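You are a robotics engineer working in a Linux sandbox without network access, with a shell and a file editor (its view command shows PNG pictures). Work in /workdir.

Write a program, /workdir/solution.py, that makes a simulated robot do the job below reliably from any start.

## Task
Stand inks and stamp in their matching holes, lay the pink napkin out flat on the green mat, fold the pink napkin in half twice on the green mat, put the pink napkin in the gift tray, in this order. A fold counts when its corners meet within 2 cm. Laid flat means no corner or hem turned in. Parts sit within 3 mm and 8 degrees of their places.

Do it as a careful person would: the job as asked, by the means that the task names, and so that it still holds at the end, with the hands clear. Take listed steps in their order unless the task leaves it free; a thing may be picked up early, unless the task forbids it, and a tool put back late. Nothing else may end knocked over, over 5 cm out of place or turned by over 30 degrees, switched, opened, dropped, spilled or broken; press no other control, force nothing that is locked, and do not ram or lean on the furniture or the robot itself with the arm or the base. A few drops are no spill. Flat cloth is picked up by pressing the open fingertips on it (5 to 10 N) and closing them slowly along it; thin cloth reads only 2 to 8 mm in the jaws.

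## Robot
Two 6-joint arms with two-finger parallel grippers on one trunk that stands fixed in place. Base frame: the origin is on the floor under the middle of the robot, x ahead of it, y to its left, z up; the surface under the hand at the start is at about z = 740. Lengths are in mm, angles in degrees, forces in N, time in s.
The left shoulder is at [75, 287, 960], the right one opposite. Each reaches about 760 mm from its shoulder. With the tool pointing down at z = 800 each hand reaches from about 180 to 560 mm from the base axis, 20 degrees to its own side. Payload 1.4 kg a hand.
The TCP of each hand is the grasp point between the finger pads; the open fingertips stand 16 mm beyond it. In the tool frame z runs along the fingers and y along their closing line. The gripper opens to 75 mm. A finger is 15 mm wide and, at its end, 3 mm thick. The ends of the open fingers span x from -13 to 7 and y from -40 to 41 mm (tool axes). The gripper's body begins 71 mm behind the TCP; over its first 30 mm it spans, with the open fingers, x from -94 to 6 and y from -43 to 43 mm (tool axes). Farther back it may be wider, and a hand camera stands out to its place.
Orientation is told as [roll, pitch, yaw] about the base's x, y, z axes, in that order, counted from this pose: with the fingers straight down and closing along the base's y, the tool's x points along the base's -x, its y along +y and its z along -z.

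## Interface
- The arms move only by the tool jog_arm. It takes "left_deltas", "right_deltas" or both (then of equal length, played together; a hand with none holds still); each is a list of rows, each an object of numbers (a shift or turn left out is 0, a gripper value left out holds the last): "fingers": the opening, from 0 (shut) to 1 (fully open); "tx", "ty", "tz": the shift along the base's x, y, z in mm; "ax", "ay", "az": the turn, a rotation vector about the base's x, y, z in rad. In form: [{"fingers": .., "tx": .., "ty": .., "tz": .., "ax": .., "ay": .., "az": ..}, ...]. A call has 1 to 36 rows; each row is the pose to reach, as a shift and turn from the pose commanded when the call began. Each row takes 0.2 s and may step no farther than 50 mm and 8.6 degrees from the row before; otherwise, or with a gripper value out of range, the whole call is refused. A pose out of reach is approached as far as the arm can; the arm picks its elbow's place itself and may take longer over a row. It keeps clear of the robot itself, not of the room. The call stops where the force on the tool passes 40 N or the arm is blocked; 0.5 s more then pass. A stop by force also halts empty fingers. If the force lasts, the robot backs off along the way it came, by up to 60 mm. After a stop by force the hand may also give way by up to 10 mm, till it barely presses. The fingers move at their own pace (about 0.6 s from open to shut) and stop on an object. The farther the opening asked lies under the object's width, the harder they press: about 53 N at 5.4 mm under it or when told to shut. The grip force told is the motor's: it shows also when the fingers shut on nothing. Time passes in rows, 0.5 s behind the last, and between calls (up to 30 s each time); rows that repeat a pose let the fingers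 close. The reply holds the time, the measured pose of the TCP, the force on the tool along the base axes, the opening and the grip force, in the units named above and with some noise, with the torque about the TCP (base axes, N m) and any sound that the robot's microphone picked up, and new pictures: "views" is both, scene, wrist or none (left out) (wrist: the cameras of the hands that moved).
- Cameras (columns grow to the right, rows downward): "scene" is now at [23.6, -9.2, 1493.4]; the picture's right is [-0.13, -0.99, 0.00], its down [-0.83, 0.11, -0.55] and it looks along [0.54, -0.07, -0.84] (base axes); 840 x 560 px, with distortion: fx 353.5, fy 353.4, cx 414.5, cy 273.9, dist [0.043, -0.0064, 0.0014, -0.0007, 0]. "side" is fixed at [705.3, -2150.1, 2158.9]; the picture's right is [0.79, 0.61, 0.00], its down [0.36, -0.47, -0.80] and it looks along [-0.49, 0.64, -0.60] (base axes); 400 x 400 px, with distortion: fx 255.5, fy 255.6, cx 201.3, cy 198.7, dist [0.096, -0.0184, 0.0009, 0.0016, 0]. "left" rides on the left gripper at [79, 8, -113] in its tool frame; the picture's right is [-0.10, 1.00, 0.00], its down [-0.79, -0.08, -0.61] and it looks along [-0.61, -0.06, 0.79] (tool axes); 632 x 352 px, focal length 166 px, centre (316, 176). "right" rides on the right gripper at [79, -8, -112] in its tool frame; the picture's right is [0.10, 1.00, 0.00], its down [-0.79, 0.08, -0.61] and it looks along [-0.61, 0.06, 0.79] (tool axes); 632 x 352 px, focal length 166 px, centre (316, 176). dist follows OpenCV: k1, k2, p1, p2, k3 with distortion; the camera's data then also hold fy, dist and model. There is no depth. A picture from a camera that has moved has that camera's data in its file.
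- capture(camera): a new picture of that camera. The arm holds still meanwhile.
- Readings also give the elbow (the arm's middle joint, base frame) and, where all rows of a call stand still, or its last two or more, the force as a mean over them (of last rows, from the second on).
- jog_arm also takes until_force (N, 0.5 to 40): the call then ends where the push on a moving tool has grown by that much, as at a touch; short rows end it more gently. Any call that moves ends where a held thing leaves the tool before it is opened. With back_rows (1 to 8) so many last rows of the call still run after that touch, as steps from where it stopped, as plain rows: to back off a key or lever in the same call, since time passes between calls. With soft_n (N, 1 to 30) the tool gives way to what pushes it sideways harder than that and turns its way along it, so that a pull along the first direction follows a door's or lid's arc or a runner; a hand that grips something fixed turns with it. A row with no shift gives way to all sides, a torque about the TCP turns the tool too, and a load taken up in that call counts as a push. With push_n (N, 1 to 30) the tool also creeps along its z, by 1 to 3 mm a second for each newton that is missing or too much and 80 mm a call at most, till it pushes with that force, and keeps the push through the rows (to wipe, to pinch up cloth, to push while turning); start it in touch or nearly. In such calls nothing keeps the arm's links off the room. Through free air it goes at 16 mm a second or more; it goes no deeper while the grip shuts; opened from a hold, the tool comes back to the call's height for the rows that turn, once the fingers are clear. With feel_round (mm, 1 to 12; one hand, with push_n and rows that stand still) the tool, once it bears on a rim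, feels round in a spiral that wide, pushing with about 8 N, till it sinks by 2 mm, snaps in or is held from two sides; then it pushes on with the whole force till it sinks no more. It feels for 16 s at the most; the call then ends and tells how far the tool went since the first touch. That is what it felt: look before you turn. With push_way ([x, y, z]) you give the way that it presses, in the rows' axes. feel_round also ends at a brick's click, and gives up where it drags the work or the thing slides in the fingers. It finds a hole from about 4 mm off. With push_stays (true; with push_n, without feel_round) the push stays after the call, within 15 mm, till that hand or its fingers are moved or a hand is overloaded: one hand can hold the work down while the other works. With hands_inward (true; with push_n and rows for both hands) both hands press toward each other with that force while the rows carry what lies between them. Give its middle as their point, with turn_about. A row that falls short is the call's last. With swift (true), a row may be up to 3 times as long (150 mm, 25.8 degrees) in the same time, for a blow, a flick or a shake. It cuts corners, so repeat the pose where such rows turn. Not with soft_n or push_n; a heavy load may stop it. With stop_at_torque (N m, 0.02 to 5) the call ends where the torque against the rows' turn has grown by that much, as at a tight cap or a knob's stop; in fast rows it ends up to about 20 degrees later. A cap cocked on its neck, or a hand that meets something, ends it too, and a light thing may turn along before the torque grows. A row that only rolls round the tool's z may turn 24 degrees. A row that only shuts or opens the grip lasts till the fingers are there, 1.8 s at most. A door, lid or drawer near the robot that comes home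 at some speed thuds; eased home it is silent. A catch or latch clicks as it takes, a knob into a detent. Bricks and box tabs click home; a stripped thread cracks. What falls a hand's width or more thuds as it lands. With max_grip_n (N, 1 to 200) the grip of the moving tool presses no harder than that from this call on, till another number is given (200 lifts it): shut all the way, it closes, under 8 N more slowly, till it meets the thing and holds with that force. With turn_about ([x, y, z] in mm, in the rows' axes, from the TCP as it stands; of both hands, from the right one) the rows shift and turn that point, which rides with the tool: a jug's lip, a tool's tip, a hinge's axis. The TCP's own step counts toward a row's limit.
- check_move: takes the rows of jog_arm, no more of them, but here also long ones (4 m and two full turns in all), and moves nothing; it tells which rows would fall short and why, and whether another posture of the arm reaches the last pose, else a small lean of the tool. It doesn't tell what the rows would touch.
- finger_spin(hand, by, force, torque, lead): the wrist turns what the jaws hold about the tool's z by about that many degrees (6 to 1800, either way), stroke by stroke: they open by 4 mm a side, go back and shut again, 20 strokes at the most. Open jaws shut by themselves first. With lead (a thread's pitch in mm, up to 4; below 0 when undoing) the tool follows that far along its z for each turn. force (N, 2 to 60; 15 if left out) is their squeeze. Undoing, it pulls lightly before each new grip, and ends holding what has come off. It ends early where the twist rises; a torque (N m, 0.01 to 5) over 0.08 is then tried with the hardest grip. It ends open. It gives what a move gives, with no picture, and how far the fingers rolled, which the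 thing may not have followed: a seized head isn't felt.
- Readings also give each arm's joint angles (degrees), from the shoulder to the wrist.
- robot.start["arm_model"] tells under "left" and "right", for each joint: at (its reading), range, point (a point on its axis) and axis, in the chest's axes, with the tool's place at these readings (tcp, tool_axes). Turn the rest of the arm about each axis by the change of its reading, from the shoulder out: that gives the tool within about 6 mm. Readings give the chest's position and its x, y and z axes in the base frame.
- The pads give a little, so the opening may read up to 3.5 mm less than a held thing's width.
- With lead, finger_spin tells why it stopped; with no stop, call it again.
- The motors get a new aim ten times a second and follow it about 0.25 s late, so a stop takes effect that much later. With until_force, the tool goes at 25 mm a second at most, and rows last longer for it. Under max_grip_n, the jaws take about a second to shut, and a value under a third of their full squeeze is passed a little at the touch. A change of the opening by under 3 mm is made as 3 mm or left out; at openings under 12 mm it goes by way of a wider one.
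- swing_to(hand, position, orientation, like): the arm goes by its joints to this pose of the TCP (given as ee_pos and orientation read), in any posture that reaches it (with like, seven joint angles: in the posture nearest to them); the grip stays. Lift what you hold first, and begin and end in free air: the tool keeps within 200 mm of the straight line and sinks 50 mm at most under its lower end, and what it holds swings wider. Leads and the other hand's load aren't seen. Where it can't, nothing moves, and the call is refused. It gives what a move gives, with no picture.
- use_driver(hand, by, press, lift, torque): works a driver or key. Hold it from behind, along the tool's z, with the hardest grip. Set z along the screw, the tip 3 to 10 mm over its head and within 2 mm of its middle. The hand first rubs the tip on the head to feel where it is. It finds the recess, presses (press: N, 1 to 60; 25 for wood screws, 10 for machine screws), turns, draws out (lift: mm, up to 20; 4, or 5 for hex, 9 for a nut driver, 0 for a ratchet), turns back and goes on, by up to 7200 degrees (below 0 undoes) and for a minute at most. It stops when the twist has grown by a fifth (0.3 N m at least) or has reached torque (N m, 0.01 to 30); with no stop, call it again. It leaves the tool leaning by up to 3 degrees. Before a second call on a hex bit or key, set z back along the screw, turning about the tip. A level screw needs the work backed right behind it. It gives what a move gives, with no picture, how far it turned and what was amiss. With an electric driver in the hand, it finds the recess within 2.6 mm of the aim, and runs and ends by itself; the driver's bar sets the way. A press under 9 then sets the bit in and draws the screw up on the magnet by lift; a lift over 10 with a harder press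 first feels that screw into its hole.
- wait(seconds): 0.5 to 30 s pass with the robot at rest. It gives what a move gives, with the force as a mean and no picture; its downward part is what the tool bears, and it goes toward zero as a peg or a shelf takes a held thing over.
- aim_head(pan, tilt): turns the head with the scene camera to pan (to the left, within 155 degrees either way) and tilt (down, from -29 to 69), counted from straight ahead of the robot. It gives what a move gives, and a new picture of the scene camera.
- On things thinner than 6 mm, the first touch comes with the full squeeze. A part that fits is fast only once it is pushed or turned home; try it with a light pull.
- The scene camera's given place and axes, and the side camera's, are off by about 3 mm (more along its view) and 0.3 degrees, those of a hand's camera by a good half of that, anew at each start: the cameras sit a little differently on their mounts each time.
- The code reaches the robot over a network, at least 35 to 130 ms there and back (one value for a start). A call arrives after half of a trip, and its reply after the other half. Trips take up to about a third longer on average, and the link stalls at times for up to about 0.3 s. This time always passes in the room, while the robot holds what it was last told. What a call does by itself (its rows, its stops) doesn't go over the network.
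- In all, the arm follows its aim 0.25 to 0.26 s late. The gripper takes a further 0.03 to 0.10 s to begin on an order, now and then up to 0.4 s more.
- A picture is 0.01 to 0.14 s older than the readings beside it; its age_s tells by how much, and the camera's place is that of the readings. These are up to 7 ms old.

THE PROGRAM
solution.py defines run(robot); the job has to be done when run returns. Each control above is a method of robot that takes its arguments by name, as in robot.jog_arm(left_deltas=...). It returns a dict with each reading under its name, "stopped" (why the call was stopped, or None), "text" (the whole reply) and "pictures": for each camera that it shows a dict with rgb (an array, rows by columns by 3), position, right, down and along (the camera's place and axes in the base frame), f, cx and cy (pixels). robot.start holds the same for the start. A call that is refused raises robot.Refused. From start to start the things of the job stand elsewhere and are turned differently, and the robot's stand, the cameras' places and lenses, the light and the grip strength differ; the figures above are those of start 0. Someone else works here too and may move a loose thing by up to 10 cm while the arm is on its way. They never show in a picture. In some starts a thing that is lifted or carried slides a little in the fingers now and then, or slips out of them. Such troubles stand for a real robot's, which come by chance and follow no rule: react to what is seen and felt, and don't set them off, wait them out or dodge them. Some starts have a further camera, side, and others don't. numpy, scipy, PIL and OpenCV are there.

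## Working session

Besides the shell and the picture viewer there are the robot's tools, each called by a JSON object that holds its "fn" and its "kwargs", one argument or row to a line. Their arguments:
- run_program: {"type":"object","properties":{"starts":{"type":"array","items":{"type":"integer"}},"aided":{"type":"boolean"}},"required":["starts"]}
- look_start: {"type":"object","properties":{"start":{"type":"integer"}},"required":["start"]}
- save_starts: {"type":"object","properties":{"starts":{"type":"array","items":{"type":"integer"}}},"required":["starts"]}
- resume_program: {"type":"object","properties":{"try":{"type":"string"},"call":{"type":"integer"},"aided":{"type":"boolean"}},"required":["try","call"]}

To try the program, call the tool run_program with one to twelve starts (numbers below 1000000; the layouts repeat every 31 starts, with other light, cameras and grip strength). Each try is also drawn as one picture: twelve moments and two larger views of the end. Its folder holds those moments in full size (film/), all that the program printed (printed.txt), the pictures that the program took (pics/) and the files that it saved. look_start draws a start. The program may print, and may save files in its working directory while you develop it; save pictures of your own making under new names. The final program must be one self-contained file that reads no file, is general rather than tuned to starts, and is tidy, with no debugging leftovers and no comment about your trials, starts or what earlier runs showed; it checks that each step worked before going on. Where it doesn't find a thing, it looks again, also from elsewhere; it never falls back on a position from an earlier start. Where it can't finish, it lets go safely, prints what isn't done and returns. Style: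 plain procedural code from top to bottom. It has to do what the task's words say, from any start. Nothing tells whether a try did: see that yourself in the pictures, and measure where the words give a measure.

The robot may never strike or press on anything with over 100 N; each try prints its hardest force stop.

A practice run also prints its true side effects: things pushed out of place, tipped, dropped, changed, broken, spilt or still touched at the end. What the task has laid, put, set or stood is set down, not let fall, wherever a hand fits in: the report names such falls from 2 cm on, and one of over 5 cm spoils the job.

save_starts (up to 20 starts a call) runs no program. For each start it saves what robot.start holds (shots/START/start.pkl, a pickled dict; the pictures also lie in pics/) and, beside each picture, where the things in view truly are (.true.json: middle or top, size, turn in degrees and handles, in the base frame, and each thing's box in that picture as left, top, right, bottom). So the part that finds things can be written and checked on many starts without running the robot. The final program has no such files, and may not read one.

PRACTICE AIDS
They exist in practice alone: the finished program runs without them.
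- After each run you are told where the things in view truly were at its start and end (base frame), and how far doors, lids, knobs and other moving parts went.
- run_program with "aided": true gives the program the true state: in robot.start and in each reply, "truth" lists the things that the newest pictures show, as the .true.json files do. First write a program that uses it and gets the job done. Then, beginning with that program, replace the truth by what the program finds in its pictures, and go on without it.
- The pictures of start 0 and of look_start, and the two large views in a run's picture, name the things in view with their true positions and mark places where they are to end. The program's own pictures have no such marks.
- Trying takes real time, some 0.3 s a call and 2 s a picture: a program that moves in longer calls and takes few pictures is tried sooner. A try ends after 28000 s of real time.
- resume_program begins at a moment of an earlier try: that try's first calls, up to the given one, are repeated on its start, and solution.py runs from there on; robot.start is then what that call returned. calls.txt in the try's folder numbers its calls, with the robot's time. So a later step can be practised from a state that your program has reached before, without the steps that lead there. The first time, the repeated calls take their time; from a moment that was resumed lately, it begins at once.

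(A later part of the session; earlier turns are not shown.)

```bash
cd /workdir/dev; wc -l p*.py; cat p4_cloth.py
```

```text
   592 p1_base.py
   183 p2_see.py
   481 p3_parts.py
   614 p4_cloth.py
   177 p5_fold.py
   195 p6_tray.py
    49 p7_main.py
    18 pk.py
    22 plan.py
  2331 total


# ---------------------------------------------------------------- seeing the napkin

NAPKIN = 312.0
CLOTH_Z = 744.0
SHUT_HAND = hand_points(10)
PRESS_REACH = (275.0, 690.0)


def resampled(line, spacing=2.0):
    closed = np.vstack([line, line[:1]])
    run = np.r_[0, np.cumsum(np.linalg.norm(np.diff(closed, axis=0), axis=1))]
    return np.stack([np.interp(np.arange(0, run[-1], spacing), run, closed[:, k]) for k in (0, 1)], 1)


def napkin_outline(pic, mat, z=CLOTH_Z):
    """The napkin's outline at a height, anticlockwise with a point every 2 mm, or None."""
    low = mat[:2] + [-300, -640]
    cells = low + 2.0 * np.moveaxis(np.indices((350, 600)), 0, -1)
    pixels = project(pic, np.dstack([cells, np.full(cells.shape[:2], z)]))
    mask = ((sample(likeness(pic, 'pink'), pixels) > 0.5) & in_picture(pic, pixels)).astype(np.uint8)
    mask = cv2.morphologyEx(cv2.morphologyEx(mask, cv2.MORPH_CLOSE, square(3)), cv2.MORPH_OPEN, square(3))
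    line = max(cv2.findContours(mask, cv2.RETR_EXTERNAL, cv2.CHAIN_APPROX_NONE)[0], key=cv2.contourArea, default=None)
    if line is None or cv2.contourArea(line) < 1000:
        return None
    line = low + 2.0 * line[:, 0, ::-1]
    line = resampled(gaussian_filter1d(line, 1.5, axis=0, mode='wrap')[::1 if area(line) > 0 else -1])
    outward = unit(np.roll(line, -2, 0) - np.roll(line, 2, 0))[:, ::-1] * [1, -1]
    offsets = np.arange(-7, 7.1, 1.0)
    scans = line[:, None] + outward[:, None] * offsets[:, None]
    colours = sample(smooth(pic, 0.7) / pic['white'], project(pic, np.dstack([scans, np.full(scans.shape[:2], z)])))
    pinkness = colours @ [1, -2, 1]
    fall = pinkness[:, :-4] - pinkness[:, 4:]
    weights = np.maximum(fall - 0.6 * fall.max(1, keepdims=True), 0) + 1e-9
    shifts = gaussian_filter1d(weights @ offsets[2:-2] / weights.sum(1), 1.5, mode='wrap')
    return resampled(line + outward * shifts[:, None])


def area(line):
    return cv2.contourArea(np.float32(line), True)


def depth_in(line, points):
    """How far points lie inside an outline."""
    line = np.float32(line[::2])
    return np.array([cv2.pointPolygonTest(line, (float(x), float(y)), True) for x, y in points[:, :2]])


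def corner_at(line, index):
    """The corner near a point of the outline: its tip, its angle, its two edges' ways and how far they run straight."""
    line = np.roll(line, -index, 0)
    ways, middles, runs = [], [], []
    for edge in (line, line[::-1]):
        middle = edge[4:22].mean(0)
        way = np.linalg.svd(edge[4:22] - middle)[2][0]
        way *= np.sign(way @ (middle - line[0]))
        run = 22
        while run < min(170, len(edge) // 2):
            chord = unit(edge[run] - edge[4])
            if np.abs((edge[4:run] - edge[4]) @ [chord[1], -chord[0]]).max() > 4:
                break
            run += 1
        ways, middles, runs = ways + [way], middles + [middle], runs + [2.0 * run]
    angle = (heading(ways[1]) - heading(ways[0])) % 360
    tip = line[0]
    if 50 < angle < 130:
        tip = middles[0] + ways[0] * np.linalg.solve(np.c_[ways[0], -ways[1]], middles[1] - middles[0])[0]
    return {'tip': tip, 'angle': angle, 'ways': ways, 'runs': runs, 'blunt': np.linalg.norm(line - tip, axis=1).min(),
            'index': index}


def corners_of(line):
    """All corners that stick out of the outline."""
    ahead, behind = unit(np.roll(line, -12, 0) - line), unit(line - np.roll(line, 12, 0))
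    turn = np.degrees(np.arctan2(behind[:, 0] * ahead[:, 1] - behind[:, 1] * ahead[:, 0], (ahead * behind).sum(1)))
    peaks = np.flatnonzero((turn == maximum_filter1d(turn, 21, mode='wrap')) & (turn > min(35, turn.max() - 1)))
    return [corner_at(line, index) for index in peaks]


def doubt(corner):
    """How unlike a flat corner of the napkin a corner of its outline is."""
    return abs(corner['angle'] - 90) + 3 * max(corner['blunt'] - 3, 0) + sum(max(90 - run, 0) for run in corner['runs']) / 4


def edge_doubt(line, first, second):
    """How unlike an edge of the napkin the outline is from one of its corners to another."""
    stretch = np.roll(line, -first['index'], 0)[:(second['index'] - first['index']) % len(line)]
    chord, surplus = second['tip'] - first['tip'], 2.0 * len(stretch) - 305
    bulge = np.ptp((stretch - first['tip']) @ unit([chord[1], -chord[0]]))
    return (doubt(first) + doubt(second) + bulge) / 2 + max(surplus, -0.3 * surplus) + max(np.linalg.norm(chord) - 315, 0)


def four_corners(line):
    """Where the four straight sides that fit an outline meet, anticlockwise from the far right."""
    box = cv2.boxPoints(cv2.minAreaRect(np.float32(line))).astype(float)
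    box = box[np.argsort([(heading(corner - box.mean(0)) + 90) % 360 for corner in box])]
    sides = []
    for start, end in zip(box, np.roll(box, -1, 0)):
        along, inward = to_frame(np.r_[start, np.radians(heading(end - start))], line).T
        size, breadth = np.linalg.norm(end - start), inward.max()
        near = line[(np.abs(along - size / 2) < 0.38 * size) & (inward < breadth / 4)]
        sides.append(cv2.fitLine(np.float32(near if len(near) > 5 else [start, end]), cv2.DIST_HUBER, 2, 0.01, 0.01).reshape(2, 2))
    return np.array([b + v * np.linalg.solve(np.c_[u, -v], b - a)[1] for (u, a), (v, b) in zip(np.roll(sides, 1, 0), sides)])


def frame_of(corners):
    ahead = unit(corners[0] + corners[1] - corners[2] - corners[3])
    left = unit(corners[1] + corners[2] - corners[0] - corners[3])
    return np.r_[corners.mean(0), np.radians(heading(ahead + [left[1], -left[0]]))]


def bluntness(line):
    """By how many mm an outline falls short of each of its four corners."""
    return np.linalg.norm(line[:, None] - four_corners(line), axis=2).min(0)


def roughness(line):
    """By how many mm the worst corner, hem or side of an outline falls short of the flat napkin's."""
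    corners = four_corners(line)
    dent = depth_in(resampled(corners), line).max()
    notch = depth_in(resampled(cv2.convexHull(np.float32(line))[:, 0]), line).max()
    short = NAPKIN - np.linalg.norm(corners - np.roll(corners, 1, 0), axis=1).min()
    return max(dent, 0.7 * bluntness(line).max(), notch, 0.7 * short, NAPKIN - area(line) / NAPKIN)


def look_at_napkin(S, sides=tuple(SIDES), z=CLOTH_Z):
    """Takes these hands out of the way and gives the napkin's outline."""
    withdraw(S, sides)
    pic = head_picture(S)
    line = napkin_outline(pic, S['mat'], z)
    keep(S, dict(pic, line=line), S.get('tag', ''))  #DEV
    naplog(S.get('tag', ''))  #DEV
    if line is None:
        raise Trouble('the napkin is not in view')
    return line


# ---------------------------------------------------------------- handling the napkin

def stance(S, side, xy, yaw, opening):
    """The cost and the lean with which a hand that faces yaw can press its fingertips on the table at a point."""
    points, best = hand_points(opening), (np.inf, None)
    for lean in sorted(range(-15, 55, 3), key=lambda lean: abs(lean - 4)):
        cost = abs(lean - 4) / 3
        if cost < best[0]:
            low, high = (tips_at(at(xy, MAT_Z + z), tool(yaw, lean)) for z in (-14, 60))
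            spare = min(margin(S, side, *low), margin(S, side, *high))
            if spare > 3:
                gap = min(room(S, side, low, points), room(S, side, high, points))
                best = min(best, (cost + 0.6 * max(12 - spare, 0) + max(8 - gap, 0) + 20 * max(-gap, 0), lean),
                           key=lambda entry: entry[0])
    return best


def bite_near(S, side, line, target, yaw=None, opening=34.0, inset=13.0):
    """The best (cost, point, yaw, lean) for pinching near a target with both fingertips on the napkin."""
    yaw = heading(target - arm_base(side)) if yaw is None else yaw
    spots = target + grid(np.arange(-57, 58, 3), np.arange(-57, 58, 3))
    spots = spots[depth_in(line, spots) > inset]
    best = (np.inf, None, None, None)
    for turn in sorted(range(-90, 91, 15), key=abs):
        if abs(turn) / 10 < best[0]:
            half = toward(yaw + turn + 90) * opening / 2
            good = spots[np.minimum(depth_in(line, spots + half), depth_in(line, spots - half)) > inset]
            if len(good):
                spot = good[np.linalg.norm(good - target, axis=1).argmin()]
                effort, lean = stance(S, side, spot, yaw + turn, opening)
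                cost = effort + abs(turn) / 10 + max(np.linalg.norm(spot - target) - 36, 0) / 2
                best = min(best, (cost, spot, yaw + turn, lean), key=lambda entry: entry[0])
    return best


def crowding(S, poses):
    gap = apart(S, poses)
    return max(15 - gap, 0) / 2 + 5 * max(3 - gap, 0)


def abreast(first, second):
    """The frame that has these points on its y axis, the first one to the left, and half their distance."""
    return np.r_[(first + second) / 2, np.radians(wrap(heading(first - second) - 90))], np.linalg.norm(first - second) / 2


def pressing(S, side, pose, force):
    """The pose to aim at so that the fingertips press straight down with a force where this pose puts them."""
    q = joints_for(S, side, *pose)
    heights = [p[2] + TIP * R[2, 2] for p, R in (forward(side, q + change) for change in 1e-3 * np.eye(7, 6))]
    return true_pose(side, S['model'][side], q - force * (np.array(heights[:6]) - heights[6]) / STIFFNESS)


def over(bites, height):
    """The poses that have the fingertips at a height over the mat at each (point, yaw, lean[, roll])."""
    return {side: tips_at(at(xy, MAT_Z + height), tool(*angles)) for side, (xy, *angles) in bites.items()}


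def come_down(S, bites, opening, height=10.0):
    """Brings the open fingertips to just above the cloth, two hands from their own sides.  False if they did not get there."""
    for side, (p, R) in over(bites, 70).items():
        if np.linalg.norm(p - S['aim'][side][0]) > 70:
            near = len(bites) == 2 and apart(S, over(bites, 70)) < 90
            if not travel(S, side, (p + near * np.array([-25, 80 * SIDES[side], 0]), R), fingers={side: opening}):
                return False
    way = {side: [over(bites, z)[side] for z in (55, 35)] for side in bites}
    if not (move(S, way, hold=1, fingers=dict.fromkeys(bites, opening)) and move(S, over(bites, height), step=15, hold=1)):
        return False
    settle(S, bites, 2, 3)
    return True


def press(S, bites, force):
    return move(S, {side: [pose, pressing(S, side, pose, force)] for side, pose in over(bites, 0).items()}, step=10, hold=2)


def press_at(S, bites, force):
    """Presses the open fingertips on the cloth, and sets them down anew where they have come to stand amiss."""
    aims = dict(bites)
    for count in range(4):
        while not press(S, aims, force) and force > 12:
            force *= 0.85
        misses = {side: tips(S, side) - xy for side, (xy, *_) in bites.items()}
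        amiss = [side for side in bites if (np.abs(to_frame(np.r_[0, 0, np.radians(bites[side][1])], misses[side])) > [4.5, 2.2]).any()]
        S['misses'] = (S['misses'] if count else []) + [[to_frame(np.r_[0, 0, np.radians(bites[side][1])], misses[side]).round().astype(int).tolist() for side in bites]]  #DEV
        if not amiss or count == 3:
            return
        move(S, over(aims, 9), step=10, hold=1)
        aims.update({side: (aims[side][0] - 0.7 * misses[side], *aims[side][1:]) for side in amiss})
        move(S, over(aims, 9), hold=1)


def pinch_once(S, bites, opening, force):
    if not come_down(S, bites, opening):
        return
    press_at(S, bites, force)
    for _ in range(10):
        rows = round(max(width(S, side) for side in bites) / 5) + 1
        steps = {side: np.linspace(width(S, side), 0, rows + 1)[1:] for side in bites}
        if grip(S, {side: np.where(step < 4, 0, step) for side, step in steps.items()}, rows=rows):
            break
        press(S, bites, force)
    move(S, {side: [pose, over(bites, 28)[side]] for side, pose in over(bites, 4).items()}, step=12, hold=1)
    say('pinch', opening, force, [(side[0], np.r_[tuple(b)].round().astype(int).tolist()) for side, b in bites.items()], S['misses'], [width(S, side) for side in bites])  #DEV


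def pinch(S, bites, opening, force, middle=None):
    """Presses the open fingertips on the cloth at each (point, yaw, lean), shuts them and lifts a little.

    A hand that comes up empty tries again wider and harder, and a little nearer to the middle if that is given.
    """
    pinch_once(S, bites, opening, force)
    again = {side: (xy if middle is None else xy + 9 * unit(middle - xy), *angles)
             for side, (xy, *angles) in bites.items() if not holds_cloth(S, side)}
    if again:
        pinch_once(S, again, min(opening + 10, 74), force + 4)
    return all(holds_cloth(S, side) for side in bites)


def holds_cloth(S, side):
    return 0.9 < width(S, side) < 22


def tips(S, side):
    p, R = hand(S, side)
    return (p + TIP * R[:, 2])[:2]


def aloft(S, side, xy, z, yaw=None):
    """The pose with the fingertips at a point, or as near to it as the arm reaches."""
    xy = np.array(xy[:2], float)
    while not (found := reaching(S, side, at(xy, z), yaw, np.interp(xy[0], (270, 310), (-8, 2)), 6)):
        xy -= 5 * unit(xy - arm_base(side) - 450 * unit(xy - arm_base(side)))
    return tips_at(at(xy, z), tool(*found))


def frames_round(S, turns):
    return grid(np.arange(230, 720, 5), S['mat'][1] + np.arange(-420, 150, 5), np.radians(turns))


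def in_frames(frames, points):
    """The same points laid out in each of many frames."""
    c, s = np.cos(frames[:, 2:]), np.sin(frames[:, 2:])
    u, v = np.array(points, float).T
    return np.dstack([frames[:, :1] + c * u - s * v, frames[:, 1:2] + s * u + c * v])


def oblong(back, front, half):
    return np.array([(back, -half), (front, -half), (front, half), (back, half)], float)


def frame_costs(S, frames, footprint, reaches, on_mat=0.0, extra=0.0):
    """For each frame, how badly a footprint keeps clear of the tray and these (side, point, limit) are in reach."""
    covered = in_frames(frames, resampled(np.array(footprint, float), 25))
    gaps = off_tray(S, covered)
    cost = extra + 2 * np.maximum(S['mat'][:2] + [-205, -420] - covered, 0).max((1, 2))
    cost += on_mat * np.maximum(np.abs(to_frame(S['mat'], in_frames(frames, footprint))) - MAT_SIZE / 2 + 25, 0).max(1).sum(1)
    cost += 0.3 * np.maximum(25 - gaps.min(1), 0) ** 2 + 40 * (gaps < 1).sum(1)
    for side, point, limit in reaches:
        point = in_frames(frames, [point])[:, 0]
        far = np.linalg.norm(point - arm_base(side), axis=1)
        cost += np.maximum(far - limit, 0) ** 2 / 100 + np.maximum(260 - far, 0) + np.maximum(265 - point[:, 0], 0)
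    return cost


def best_frame(S, frames, *wishes):
    return frames[frame_costs(S, frames, *wishes).argmin()]


def lift(S, goals, length):
    """Takes the hands that hold the napkin up to these poses; two hands turn about their middle."""
< truncated lines 320-359 >
...(S, holds, 4, 1)
        lack = abs(holds['left'][0]) + wider - abreast(tips(S, 'left'), tips(S, 'right'))[1]
        if lack > 7:
            wider -= lack + 5
            break
    move(S, stage(run, top), step=26, hold=3)
    naplog('up run %d wider %d' % (run, wider))  #DEV
    late = 0.6 * (run - length)
    stages = [stage(late + (run - late) * share, MAT_Z + 24 + (top - MAT_Z - 24) * share) for share in (0.8, 0.6, 0.4, 0.2, 0)]
    return (move(S, {side: [poses[side] for poses in stages + [stage(0, MAT_Z + 16)]] for side in holds}, step=26, hold=1)
            and all(holds_cloth(S, side) for side in holds))


def release(S, sides=tuple(SIDES), opening=40.0, height=6.0):
    """Lets go of the napkin on the table.  What still hangs from a hand is first brought down over the mat."""
    def heights(z):
        return {side: (at(S['aim'][side][0], z - TIP * S['aim'][side][1][2, 2]), S['aim'][side][1]) for side in sides}

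    empty = [side for side in sides if width(S, side) > 22]
    withdraw(S, empty)
    sides = [side for side in sides if side not in empty]
    if any(hand(S, side)[0][2] > MAT_Z + 75 for side in sides):
        spots = {side: S['mat'][:2] + [-30, -80 + 100 * SIDES[side] * (len(sides) - 1)] for side in sides}
        move(S, {side: [aloft(S, side, spot, z) for z in (max(S['aim'][side][0][2], 900), 800)] for side, spot in spots.items()}, step=28)
    if sides:
        move(S, heights(MAT_Z + height), step=14, hold=1)
        grip(S, dict.fromkeys(sides, opening))
        move(S, heights(MAT_Z + 70), step=22)


# ---------------------------------------------------------------- laying the napkin out flat

def flat_place(S, ahead):
    """The frame for the flat napkin, so far ahead of the mat's middle."""
    frames = grid([S['mat'][0] + ahead], S['mat'][1] + np.arange(-130, 60, 4), np.radians([-6, -3, 0, 3, 6]))
    return best_frame(S, frames, oblong(-157, 157, 157), [(side, (0, 135 * sign), 450) for side, sign in SIDES.items()],
                      4.0, 200 * np.abs(frames[:, 2]))


def lay_out(S, way, half, twists, slack):
    """Lays the napkin from both hands on the mat, trailing away from the robot (way 1) or toward it, and lets go."""
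    place = flat_place(S, -24 * way)
    origin = from_frame(place, [way * (14 - NAPKIN / 2), 0], 0)
    frame = np.r_[np.clip(origin[0], 270, 660), origin[1], place[2] + np.radians(90 - 90 * way)]
    holds = {side: (sign * way * half, np.degrees(place[2]) + twists[side]) for side, sign in SIDES.items()}
    say('lay out', way, frame, round(half), twists, slack)  #DEV
    if lay(S, frame, NAPKIN - 14, holds, slack):
        S['let go at'] = [tips(S, side) for side in SIDES]
        half = abreast(*S['let go at'])[1]

        def poses(out, z, force=0):
            spots = {side: from_frame(frame, [0, sign * way * (half + out)], 0) for side, sign in SIDES.items()}
            return {side: pressing(S, side, aloft(S, side, spots[side], MAT_Z + z, holds[side][1]), force) for side in SIDES}

        move(S, poses(-4, 0, 2), step=8, hold=1)
        move(S, poses(20, 0, 2), step=4.4, fingers=dict.fromkeys(SIDES, np.linspace(0, 38, 7)[1:]), hold=2)
        move(S, poses(20, 60), step=20)


def trail_from_corner(S, line, loose):
    """Lays the napkin along its diagonal from a corner in the right hand.  Gives the outline, or None."""
    options = [(doubt(corner) / 2, corner['tip']) for corner in corners_of(line)] + [(-30, tip) for tip in loose]
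    for count in range(2):
        bites = [(cost + 15 * S['dice'].random(), bite_near(S, 'right', line, target))
                 for cost, target in sorted(options, key=lambda option: option[0])[:5]]
        cost, (effort, *bite) = min(bites, key=lambda entry: entry[0] + entry[1][0])
        frame = best_frame(S, frames_round(S, np.arange(40, 101, 10)), [(0, 0), (260, -130), (430, 0), (260, 150)],
                           [('right', (0, 0), 350), ('right', (490, 0), 590), ('left', (270, -60), 500)])
        if not (effort < np.inf and pinch(S, {'right': bite}, 34, 6, line.mean(0)) and lay(S, frame, 400, {'right': (0, None)})):
            return None
        S['tag'] = 'kite'  #DEV
        line = look_at_napkin(S, ['left'])
        far = np.linalg.norm(line - tips(S, 'right'), axis=1)
        say('kite', frame, far.max())  #DEV
        if far.max() > 330 or count:
            return line
        release(S)
        options = [(0, line[far.argmax()])]


def open_out(S, line, loose):
    """Trails the napkin from one corner, takes what looks like the next one in the left hand, and lays it from both."""
    line = trail_from_corner(S, line, loose)
    if line is None or not holds_cloth(S, 'right'):
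        return
    held, options = tips(S, 'right'), []
    axis = np.r_[held, np.radians(heading(line[np.linalg.norm(line - held, axis=1).argmax()] - held))]
    for corner in corners_of(line):
        ahead, aside = to_frame(axis, line[corner['index']])
        if ahead > 100 and abs(aside) > 25:
            cost, *bite = bite_near(S, 'left', line, corner['tip'])
            if cost < np.inf:
                cost += max(crowding(S, {'left': over({'left': bite}, z)['left'], 'right': S['aim']['right']}) for z in (0, 70))
                cost += abs(np.hypot(ahead, aside) - 285) / 2 + doubt(corner) / 4 - min(abs(aside), 100) / 4
                options.append((cost, bite))
            say('shoulder', line[corner['index']], round(ahead), round(aside), round(corner['angle']), round(min(cost, 999)))  #DEV
    cost, bite = min(options, key=lambda option: option[0], default=(np.inf, None))
    if cost < 100 and pinch(S, {'left': bite}, 34, 6, line.mean(0)):
        half = np.clip(abreast(tips(S, 'left'), held)[1] - 10, 95, 125)
        lay_out(S, -1, half, dict.fromkeys(SIDES, 0), 70)


def edge_bites(S, line, most):
    """Bites for both hands at the two corners that are likeliest to be neighbours, or None if that costs too much."""
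    pairs, best = [], (most, None)
    for first, second in itertools.permutations(corners_of(line), 2):
        ends = [first['tip'], second['tip']]
        if np.linalg.norm(ends[0] - ends[1]) > 225:
            again = all(any(np.linalg.norm(end - spot) < 80 for spot in S['let go at']) for end in ends)
            pairs.append((edge_doubt(line, first, second) + 22 * again + 8 * S['dice'].random(), ends))
    for cost, ends in sorted(pairs, key=lambda pair: pair[0]):
        for corners in (ends, ends[::-1]):
            yaw = np.degrees(abreast(*corners)[0][2])
            if abs(yaw) < 105 and cost + abs(yaw) / 8 < best[0]:
                found = {side: bite_near(S, side, line, corner, yaw) for side, corner in zip(SIDES, corners)}
                total = cost + abs(yaw) / 8 + found['left'][0] + found['right'][0]
                if total < best[0]:
                    bites = {side: found[side][1:] for side in SIDES}
                    best = min(best, (total + max(crowding(S, over(bites, z)) for z in (0, 70)), bites), key=lambda entry: entry[0])
    say('edge', round(best[0]), [round(pair[0]) for pair in sorted(pairs, key=lambda pair: pair[0])[:4]], best[1] and [(int(np.linalg.norm(corners_true(S) - b[0], axis=1).argmin()), round(np.linalg.norm(corners_true(S) - b[0], axis=1).min())) for b in best[1].values()])  #DEV
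    return best[1]


def spread(S, line, opened):
    """Takes the napkin by two corners and lays it out on the mat.  False if none are found."""
    bites = edge_bites(S, line, 200 if opened else 95)
    if bites and pinch(S, bites, 34, 8, line.mean(0)):
        start, half = abreast(tips(S, 'left'), tips(S, 'right'))
        twists = {side: wrap(bites[side][1] - np.degrees(start[2])) for side in SIDES}
        taut = opened and half > 115
        lay_out(S, np.sign(to_frame(start, line.mean(0))[0]), half if taut else max(half - 8, 95), twists, 0 if taut else 50)
    return bool(bites)


def lift_off(S, sides=tuple(SIDES)):
    poses = {side: hand(S, side) for side in sides}
    move(S, {side: [(p + UP * 3, R), (p + UP * 50, R)] for side, (p, R) in poses.items()}, step=18)


def strokes(S, ways, opening):
    """The bites at the start and at the end of each hand's (start, end) on the cloth, for those hands that get there."""
    starts, ends = {}, {}
    for side, (start, end) in ways.items():
        options = []
        for yaw in -SIDES[side] * np.array([0, 25, 50, 75]):
            (cost, lean), (later, leaned) = stance(S, side, start, yaw, opening), stance(S, side, end, yaw, opening)
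            options.append((cost + later + abs(yaw) / 10, yaw, lean, leaned))
        cost, yaw, lean, leaned = min(options, key=lambda option: option[0])
        if cost < 100:
            starts[side], ends[side] = (start, yaw, lean), (end, yaw, leaned)
    return starts, ends


def drag(S, ways, force):
    """Presses both hands on the cloth and slides each from its start to its end.  False if that is out of reach."""
    starts, ends = strokes(S, ways, 24)
    if len(starts) < 2:
        return False
    if come_down(S, starts, 24) and press(S, starts, force):
        move(S, {side: pressing(S, side, pose, force) for side, pose in over(ends, 0).items()}, step=8, hold=2)
        say('dragged', [np.r_[ends[side][0] - starts[side][0], tips(S, side) - ends[side][0]].round().astype(int).tolist() for side in SIDES], flat_errors(S))  #DEV
    lift_off(S)
    return True


def corner_for(side, way):
    """Which of the four corners is a hand's at the napkin's far (way 1) or near (-1) end."""
    return {('right', 1): 0, ('left', 1): 1, ('left', -1): 2, ('right', -1): 3}[side, way]


def slide(S, line, ahead):
    """Slides the napkin by its two leading corners to so far ahead of the mat's middle, which draws it smooth."""
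    corners, most = four_corners(line), max(abs(ahead) + 6, 40)
    front, back = PRESS_REACH[1] - NAPKIN / 2, PRESS_REACH[0] + NAPKIN / 2
    now, goal = frame_of(corners), flat_place(S, np.clip(S['mat'][0] + ahead, back - most, front + most) - S['mat'][0])
    way, inset, ways = 1 if now[0] < goal[0] else -1, max(30, goal[0] - front, back - goal[0]), {}
    for side, sign in SIDES.items():
        spot = to_frame(now, corners[corner_for(side, way)]) - [way * inset, sign * 38]
        ways[side] = from_frame(now, spot, 0)[:2], from_frame(goal, spot + [0, sign * 8], 0)[:2]
    say('slide', ahead, now, goal, round(inset))  #DEV
    return drag(S, ways, 4)


def comb(S, line, way):
    """Slides the far (way 1) or near (-1) hem off the mat and back over its edge, which turns out what is tucked under."""
    S['tag'] = 'out'  #DEV
    return slide(S, line, 60 * way) and slide(S, look_at_napkin(S), -16 * way)


def square_up(S, line, skew):
    """Stretches the shorter diagonal.  skew: by how much the one from the far right corner is the longer."""
    corners, ways = four_corners(line), {}
    for side, sign in SIDES.items():
        tip = corners[corner_for(side, sign * np.sign(skew))]
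        outward = unit(tip - corners.mean(0))
        ways[side] = tip - 50 * outward, tip - (44 - 0.5 * min(abs(skew), 30)) * outward
    return drag(S, ways, 7)


def iron(S, line, corners, raised=0.0):
    """Brushes each hand's corner outward with the shut fingertips, just above the cloth, and presses it flat."""
    spots, blunt, ways = four_corners(line), bluntness(line), {}
    for side, k in corners.items():
        inward = unit(spots.mean(0) - spots[k])
        ways[side] = spots[k] + inward * max(44, 2 * blunt[k] + 20), spots[k] + inward * 11
    starts, ends = strokes(S, ways, 0)
    before = corners_true(S), nap()[:, 2] - 742  #DEV
    if starts and come_down(S, starts, 0, raised + 7):
        move(S, over(ends, raised + 4.5), step=6, hold=1)
        low = [miss(S, side).round().astype(int).tolist() for side in ends]  #DEV
        press(S, ends, 6)
        say('ironed', corners, [int(np.linalg.norm(before[0] - ends[side][0], axis=1).argmin()) for side in ends], low, [(tips(S, side) - ends[side][0]).round().astype(int).tolist() for side in ends], (corners_true(S) - before[0]).round().astype(int).tolist(), before[1].round(), (nap()[:, 2] - 742).round())  #DEV
    if starts:
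        lift_off(S, starts)


def touch_up(S, line, rough, done):
    """Does the next thing that can smooth a napkin that lies nearly flat, and gives its name.  None if nothing is left."""
    corners, blunt = four_corners(line), bluntness(line)
    skew = np.linalg.norm(corners[0] - corners[2]) - np.linalg.norm(corners[1] - corners[3])
    worse = 1 if blunt[:2].max() > blunt[2:].max() else -1
    say('blunt', blunt.round(), 'skew %.0f' % skew, 'own', [int(np.linalg.norm(corners_true(S) - c, axis=1).argmin()) for c in corners])  #DEV
    inward = 1 if corners[:, 0].mean() < S['mat'][0] else -1
    pulled = 'pull' in done and off_rim(S['mat'], line).max() < 0 or done.count('pull') > 2
    for way in (inward, -inward)[:1 + pulled]:
        if ('iron', way) not in done:
            iron(S, line, {side: corner_for(side, way) for side in SIDES})
            return 'iron', way
    if not pulled and slide(S, line, 24 * inward):
        return 'pull'
    if abs(skew) > 9 and rough < 14 and done.count('stretch') < 2 and square_up(S, line, skew):
        return 'stretch'
    for way, least in ((worse, 5.8), (-worse, 8.5)):
        if rough > least and ('comb', way) not in done and comb(S, line, way):
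            return 'comb', way
    return None


def lay_flat(S, loose=()):
    """Works on the napkin till it lies flat on the mat.  Gives its outline and the plan for the first fold.

    loose lists places where the napkin's own corners are known to lie.
    """
    spreads, done = [], []
    for count in range(80):
        line = look_at_napkin(S)
        fill = area(line) / NAPKIN ** 2
        rough = roughness(line) if fill > 0.8 else np.inf
        say('RESULT', S.get('tag'), flat_errors(S), 'area %.3f rough %.1f' % (fill, rough), 'depth', depth_in(line, corners_true(S)).round(), 'z', (nap()[:, 2] - 742).round())  #DEV
        near = rough < (45 if spreads.count(True) > 1 else 26) and np.linalg.norm(line.mean(0) - flat_place(S, 0)[:2]) < 100
        if near and (step := touch_up(S, line, rough, done)):
            done.append(step)
            S['tag'] = step if isinstance(step, str) else step[0] + 'NF'[step[1] > 0]  #DEV
            continue
        if rough < 8 + max(count - 12, 0) / 10 and off_rim(S['mat'], line).max() < 0:
            plan = plan_first_fold(S, line)
            if plan[0] < 200 + 10 * count:
                return line, plan
        if fill > 0.45 and spreads.count(False) < 3 and len(spreads) < 10 and spread(S, line, fill > 0.8):
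            spreads.append(bool(fill > 0.8))
        else:
            open_out(S, line, loose)
            spreads, loose = [], ()
        S['tag'] = 'open' if not spreads else 'spread' if spreads[-1] else 'hang'  #DEV
        done = []
        release(S)
    raise Trouble('the napkin does not come to lie flat')
```

```bash
cd /workdir/dev; cat p5_fold.py; cat p7_main.py
```

```text
# ---------------------------------------------------------------- folding the napkin

def descent(run, hang, trail):
    """The fingertips' way in laying down cloth that hangs so far, as (distance still to go, height, trail).

    It begins at a shallow slope, so that the hems are drawn out behind and not tucked under.
    """
    return (run, hang + 18, trail - 4), (hang - 14, hang - 14, trail), (24, 25, trail), (0, 14, trail)


def carrying(S, side, frame, hold, ahead, height, trail):
    """The best (cost, pose) for a hand in a frame, with its fingers trailing along x by about trail degrees.

    hold is the hand's (y in the frame, yaw in the frame, lean).
    """
    aside, turn, lean = hold
    point, yaw, best = from_frame(frame, [ahead, aside], MAT_Z + height), max(np.degrees(frame[2]) + turn, -122), (np.inf, None)
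    for roll in sorted(range(-48, 49, 4), key=lambda roll: abs(roll - trail)):
        if abs(roll - trail) / 5 < best[0]:
            pose = tips_at(point, tool(yaw, lean, -np.sign(turn) * roll))
            cost = min(strain(S, side, pose, SHUT_HAND), 300 - margin(S, side, *pose)) + abs(roll - trail) / 5
            best = min(best, (cost, pose), key=lambda entry: entry[0])
    return best


def plan_fold(S, start, choices, opening, frames, costs, hang, trail):
    """The cheapest (cost, frame, holds, descent) for pinching in the start frame and laying down in one of these frames.

    choices lists the (cost, holds) to choose from.
    """
    def effort(frame, holds, stage):
        found = {side: carrying(S, side, frame, hold, *stage) for side, hold in holds.items()}
        return found['left'][0] + found['right'][0] + crowding(S, {side: found[side][1] for side in SIDES})

    points, options, best = hand_points(opening), [], (np.inf, None, None, None)
    for cost, holds in choices:
        poses = [{side: tips_at(from_frame(start, [0, aside], MAT_Z + z), tool(np.degrees(start[2]) + turn, lean))
                  for side, (aside, turn, lean) in holds.items()} for z in (-6, 50)]
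        options.append((cost + sum(max(strain(S, side, pair[side], points) for pair in poses) for side in SIDES)
                        + crowding(S, poses[0]), holds))
    for pinching, holds in sorted(options, key=lambda option: option[0])[:6]:
        for cost, frame in zip(costs + pinching, frames):
            cost += 2 * effort(frame, holds, (0, 14, trail)) if cost < best[0] else 0
            for short in (0, 30, 60, 90):
                if cost + short / 4 < best[0]:
                    way = descent(300 - short, hang, trail)
                    best = min(best, (cost + short / 4 + effort(frame, holds, way[0]), frame, holds, way), key=lambda entry: entry[0])
    return best


def likeliest(S, frames, footprint, extra, count=24):
    """Those of these frames, and their costs, in which a footprint lies best on the mat and clear of the tray."""
    costs = frame_costs(S, frames, footprint, [], 1.0, extra)
    return frames[np.argsort(costs)[:count]], np.sort(costs)[:count]


def plan_first_fold(S, line):
    """The (cost, frame, holds, descent, start frame) for lifting the flat napkin by its left and right edge, and laying it aslant."""
    corners = four_corners(line)
    start, half = abreast((corners[1] + corners[2]) / 2, (corners[0] + corners[3]) / 2)
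    frames = grid(S['mat'][0] + np.arange(-155, 51, 15), S['mat'][1] + np.arange(-75, 181, 15), np.radians([-43, -47]))
    far = np.linalg.norm(in_frames(frames, [(60, 0)])[:, 0] - arm_base('right'), axis=1)
    frames, costs = likeliest(S, frames, oblong(12, 108, 126), np.abs(frames[:, 1] - 60) / 15 + 3 * np.maximum(far - 505, 0), 90)
    choices = [((left + right) / 3, {'left': (half - 20, -90, left), 'right': (20 - half, 90, right)})
               for left, right in grid(range(1, 20, 6), range(1, 20, 6))]
    return *plan_fold(S, start, choices, 44, frames, costs, 149, 40), start


def plan_second_fold(S, line):
    """The same for lifting the doubled napkin by its long edges, and laying it toward the robot."""
    corners = four_corners(line)
    first = np.linalg.norm(corners - np.roll(corners, 1, 0), axis=1).argmax()
    middles = ((corners + np.roll(corners, 1, 0)) / 2)[[first, first - 2]]
    start, half = abreast(*sorted(middles, key=lambda middle: -middle[1]))
    frames = grid(np.arange(340, 461, 20), S['mat'][1] + np.arange(-120, 121, 20), np.radians([-20, -10, 0, 10]))
    frames, costs = likeliest(S, frames, oblong(-30, 130, 78), np.abs(frames - [380, -30, -0.1]) @ [0.1, 0.1, 15], 40)
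    choices = [((left + right) / 4 + 90 - turn, {'left': (half - 20, -90, left), 'right': (20 - half, turn, right)})
               for left, right, turn in grid(range(16, 41, 4), range(4, 33, 4), (90, 86, 82, 76))]
    return *plan_fold(S, start, choices, 70, frames, costs, 138, 48), start


def napkin_end(pic, spot, yaw, way):
    """How far the napkin reaches to the left (way 1) or right (-1) of a hand at a spot, in that hand's picture."""
    reach = np.arange(80, 186)
    points = from_frame(np.r_[spot, np.radians(yaw)], grid(range(-8, 9, 4), way * reach), CLOTH_Z + 1)
    pinkness = (sample(smooth(pic, 0.7) / pic['white'], project(pic, points)) @ [1, -2, 1]).reshape(-1, len(reach)).mean(0)
    fall = pinkness[:-4] - pinkness[4:]
    weights = np.maximum(fall - 0.6 * fall.max(), 0) + 1e-9
    return weights @ reach[2:-2] / weights.sum()


def centred(S, bites, opening):
    """The bites, moved to just midway between the napkin's ends as each hand's own camera sees them."""
    result = dict(bites)
    if come_down(S, bites, opening, 20):
        for side, (spot, yaw, lean) in bites.items():
            pic = hand_picture(S, side)
            left, right = napkin_end(pic, spot, yaw, 1), napkin_end(pic, spot, yaw, -1)
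            keep(S, pic, 'centre'); say('centred', side, round(left, 1), round(right, 1))  #DEV
            if abs(left + right - NAPKIN - 6) < 8 and abs(left - right) < 20:
                result[side] = spot + toward(yaw + 90) * (left - right) / 2, yaw, lean
    return result


def fold(S, plan, opening, force, widen, thickest):
    """Pinches the napkin at both ends of its middle line, lifts it so that it hangs doubled, and lays it down.

    A pinch that has missed, or has caught a lump thicker than thickest, is spread out again.
    """
    _, frame, holds, stages, start = plan
    bites = {side: (from_frame(start, [0, aside], 0)[:2], np.degrees(start[2]) + turn, lean) for side, (aside, turn, lean) in holds.items()}
    def log(t, f): say(t, to_frame(f, corners(S)).T.round().astype(int).tolist(), (nap()[:, 2] - 742).astype(int), [width(S, side) for side in SIDES], [miss(S, side).round().astype(int).tolist() for side in SIDES])  #DEV
    say('fold', round(plan[0]), start * [1, 1, 57.3], frame * [1, 1, 57.3], {s: np.round(h).tolist() for s, h in holds.items()}, stages[0]); log('before', start); S['last'] = frame  #DEV
    bites = centred(S, bites, opening)
    if not pinch(S, bites, opening, force) or max(width(S, side) for side in SIDES) > thickest:
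        if press(S, bites, 3):
            grip(S, dict.fromkeys(SIDES, np.linspace(8, opening, 6)), rows=7)
        lift_off(S)
        return
    log('pinched', start)  #DEV
    holds = {side: (aside + np.sign(aside) * widen, turn, lean) for side, (aside, turn, lean) in holds.items()}

    def sweep(way, **options):
        paths = {side: [carrying(S, side, where, hold, *stage)[1] for where, stage in way] for side, hold in holds.items()}
        return move(S, paths, **options) and all(holds_cloth(S, side) for side in SIDES)

    ahead, height, trail = stages[0]
    top = np.r_[from_frame(frame, [ahead, 0], 0)[:2], frame[2]]
    up = [(start + (top - start) * share, (0, height + 20 * (1 - share ** 2), trail * share)) for share in np.linspace(0, 1, 7)]
    if not (sweep([(start, (0, height / 2, 0)), up[0]], step=24) and sweep(up[1:], step=26, turn=5, hold=3)):
        return
    settle(S, SIDES, 4, 1)
    log('hanging', frame)  #DEV
    down = [(frame, np.add(a, np.subtract(b, a) * share)) for a, b in zip(stages, stages[1:]) for share in (0.5, 1)]
    if not sweep(down[:2], step=26, hold=1): return  #DEV
    log('touched', frame); keep(S, head_picture(S), 'hang'); down = down[2:]  #DEV
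    if sweep(down, step=26, hold=2):
        log('laid', frame)  #DEV
        S['let go at'] = [tips(S, side) for side in SIDES]
        grip(S, dict.fromkeys(SIDES, 22))
        sweep([(frame, (-opening / 2 - 4, 16, stages[-1][2]))], step=10)


def misfit(line, length, breadth):
    """By how many mm an outline differs from an oblong of this size."""
    sides = sorted(cv2.minAreaRect(np.float32(line))[1])
    return max(abs(sides[0] - breadth), abs(sides[1] - length), abs(area(line) - length * breadth) / length)


def look_at_fold(S):
    release(S, opening=26, height=14)
    line = look_at_napkin(S, z=CLOTH_Z + 2)
    judged(S, line); checkpoint(S, '%s_%d' % (S['tag'], DEV['calls']))  #DEV
    return line


def fold_twice(S):
    """Lays the napkin flat and folds it twice, beginning anew if a fold turns out badly.  Gives the packet's outline."""
    loose = []
    for _ in range(8):
        line, plan = lay_flat(S, loose)
        checkpoint(S, 'flat%d' % DEV['calls']); S['tag'] = 'fold1'  #DEV
        fold(S, plan, 44, 7, 3, 12)
        line, loose = look_at_fold(S), []
        for thickest in (5.5, 7, 12):
            if misfit(line, 316, 158) < 12 and (plan := plan_second_fold(S, line))[0] < 300:
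                S['tag'] = 'fold2'  #DEV
                fold(S, plan, 70, 10, -1, thickest)
                line = look_at_fold(S)
                loose = [from_frame(plan[1], [135, -75], 0)[:2]] if misfit(line, 158, 156) < 30 else []
        if loose and misfit(line, 158, 156) < 16:
            iron(S, line, {'right': 0}, 8)
            S['tag'] = 'pressed'  #DEV
            return look_at_fold(S)
    raise Trouble('the folds do not come out neatly')


# ---------------------------------------------------------------- the job

def pack_napkin(S, undone):
    """Folds the napkin and puts it in the tray, and carries the tray back to where it stood."""
    for _ in range(3):
        make_room(S)
        line = fold_twice(S)
        checkpoint(S, 'twice%d' % DEV['calls'])  #DEV
        undone[:] = STEPS[3:]
        if put_in_tray(S, line):
            checkpoint(S, 'in')  #DEV
            break
        undone[:] = STEPS[1:]
        take_out(S)
    else:
        raise Trouble('the napkin does not come to lie neatly in the tray')
    undone[:] = STEPS[4:]
    if not move_tray(S, S['tray home'], 16, loaded=True):
        raise Trouble('the tray cannot be carried back')
    S['tag'] = 'home'  #DEV
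    line = look_at_napkin(S, z=CLOTH_Z + 4)
    judged(S, line)  #DEV
    undone[:] = [] if lies_in_tray(S, line) else STEPS[3:4]


STEPS = ['standing the inks and the stamp in their holes', 'laying the napkin flat', 'folding it twice',
         'putting it in the tray', 'leaving the tray in its place']


def run(robot):
    robot = Wrap(robot)  #DEV
    S = begin(robot)
    undone = list(STEPS)
    try:
        get_ready(S)
        checkpoint(S, 'ready')  #DEV
        stand_parts(S)
        checkpoint(S, 'parts')  #DEV
        undone.pop(0)
        pack_napkin(S, undone)
    except (Trouble, robot.Refused) as trouble:
        print('Trouble:', trouble)
        release(S, [side for side in SIDES if 'mat' in S and holds_cloth(S, side)])
    except Exception: print(traceback.format_exc())  #DEV
    withdraw(S)
    print('Not done: ' + '; '.join(undone) if undone else 'Done.')
    print(' \n' * 1100)  #DEV
```

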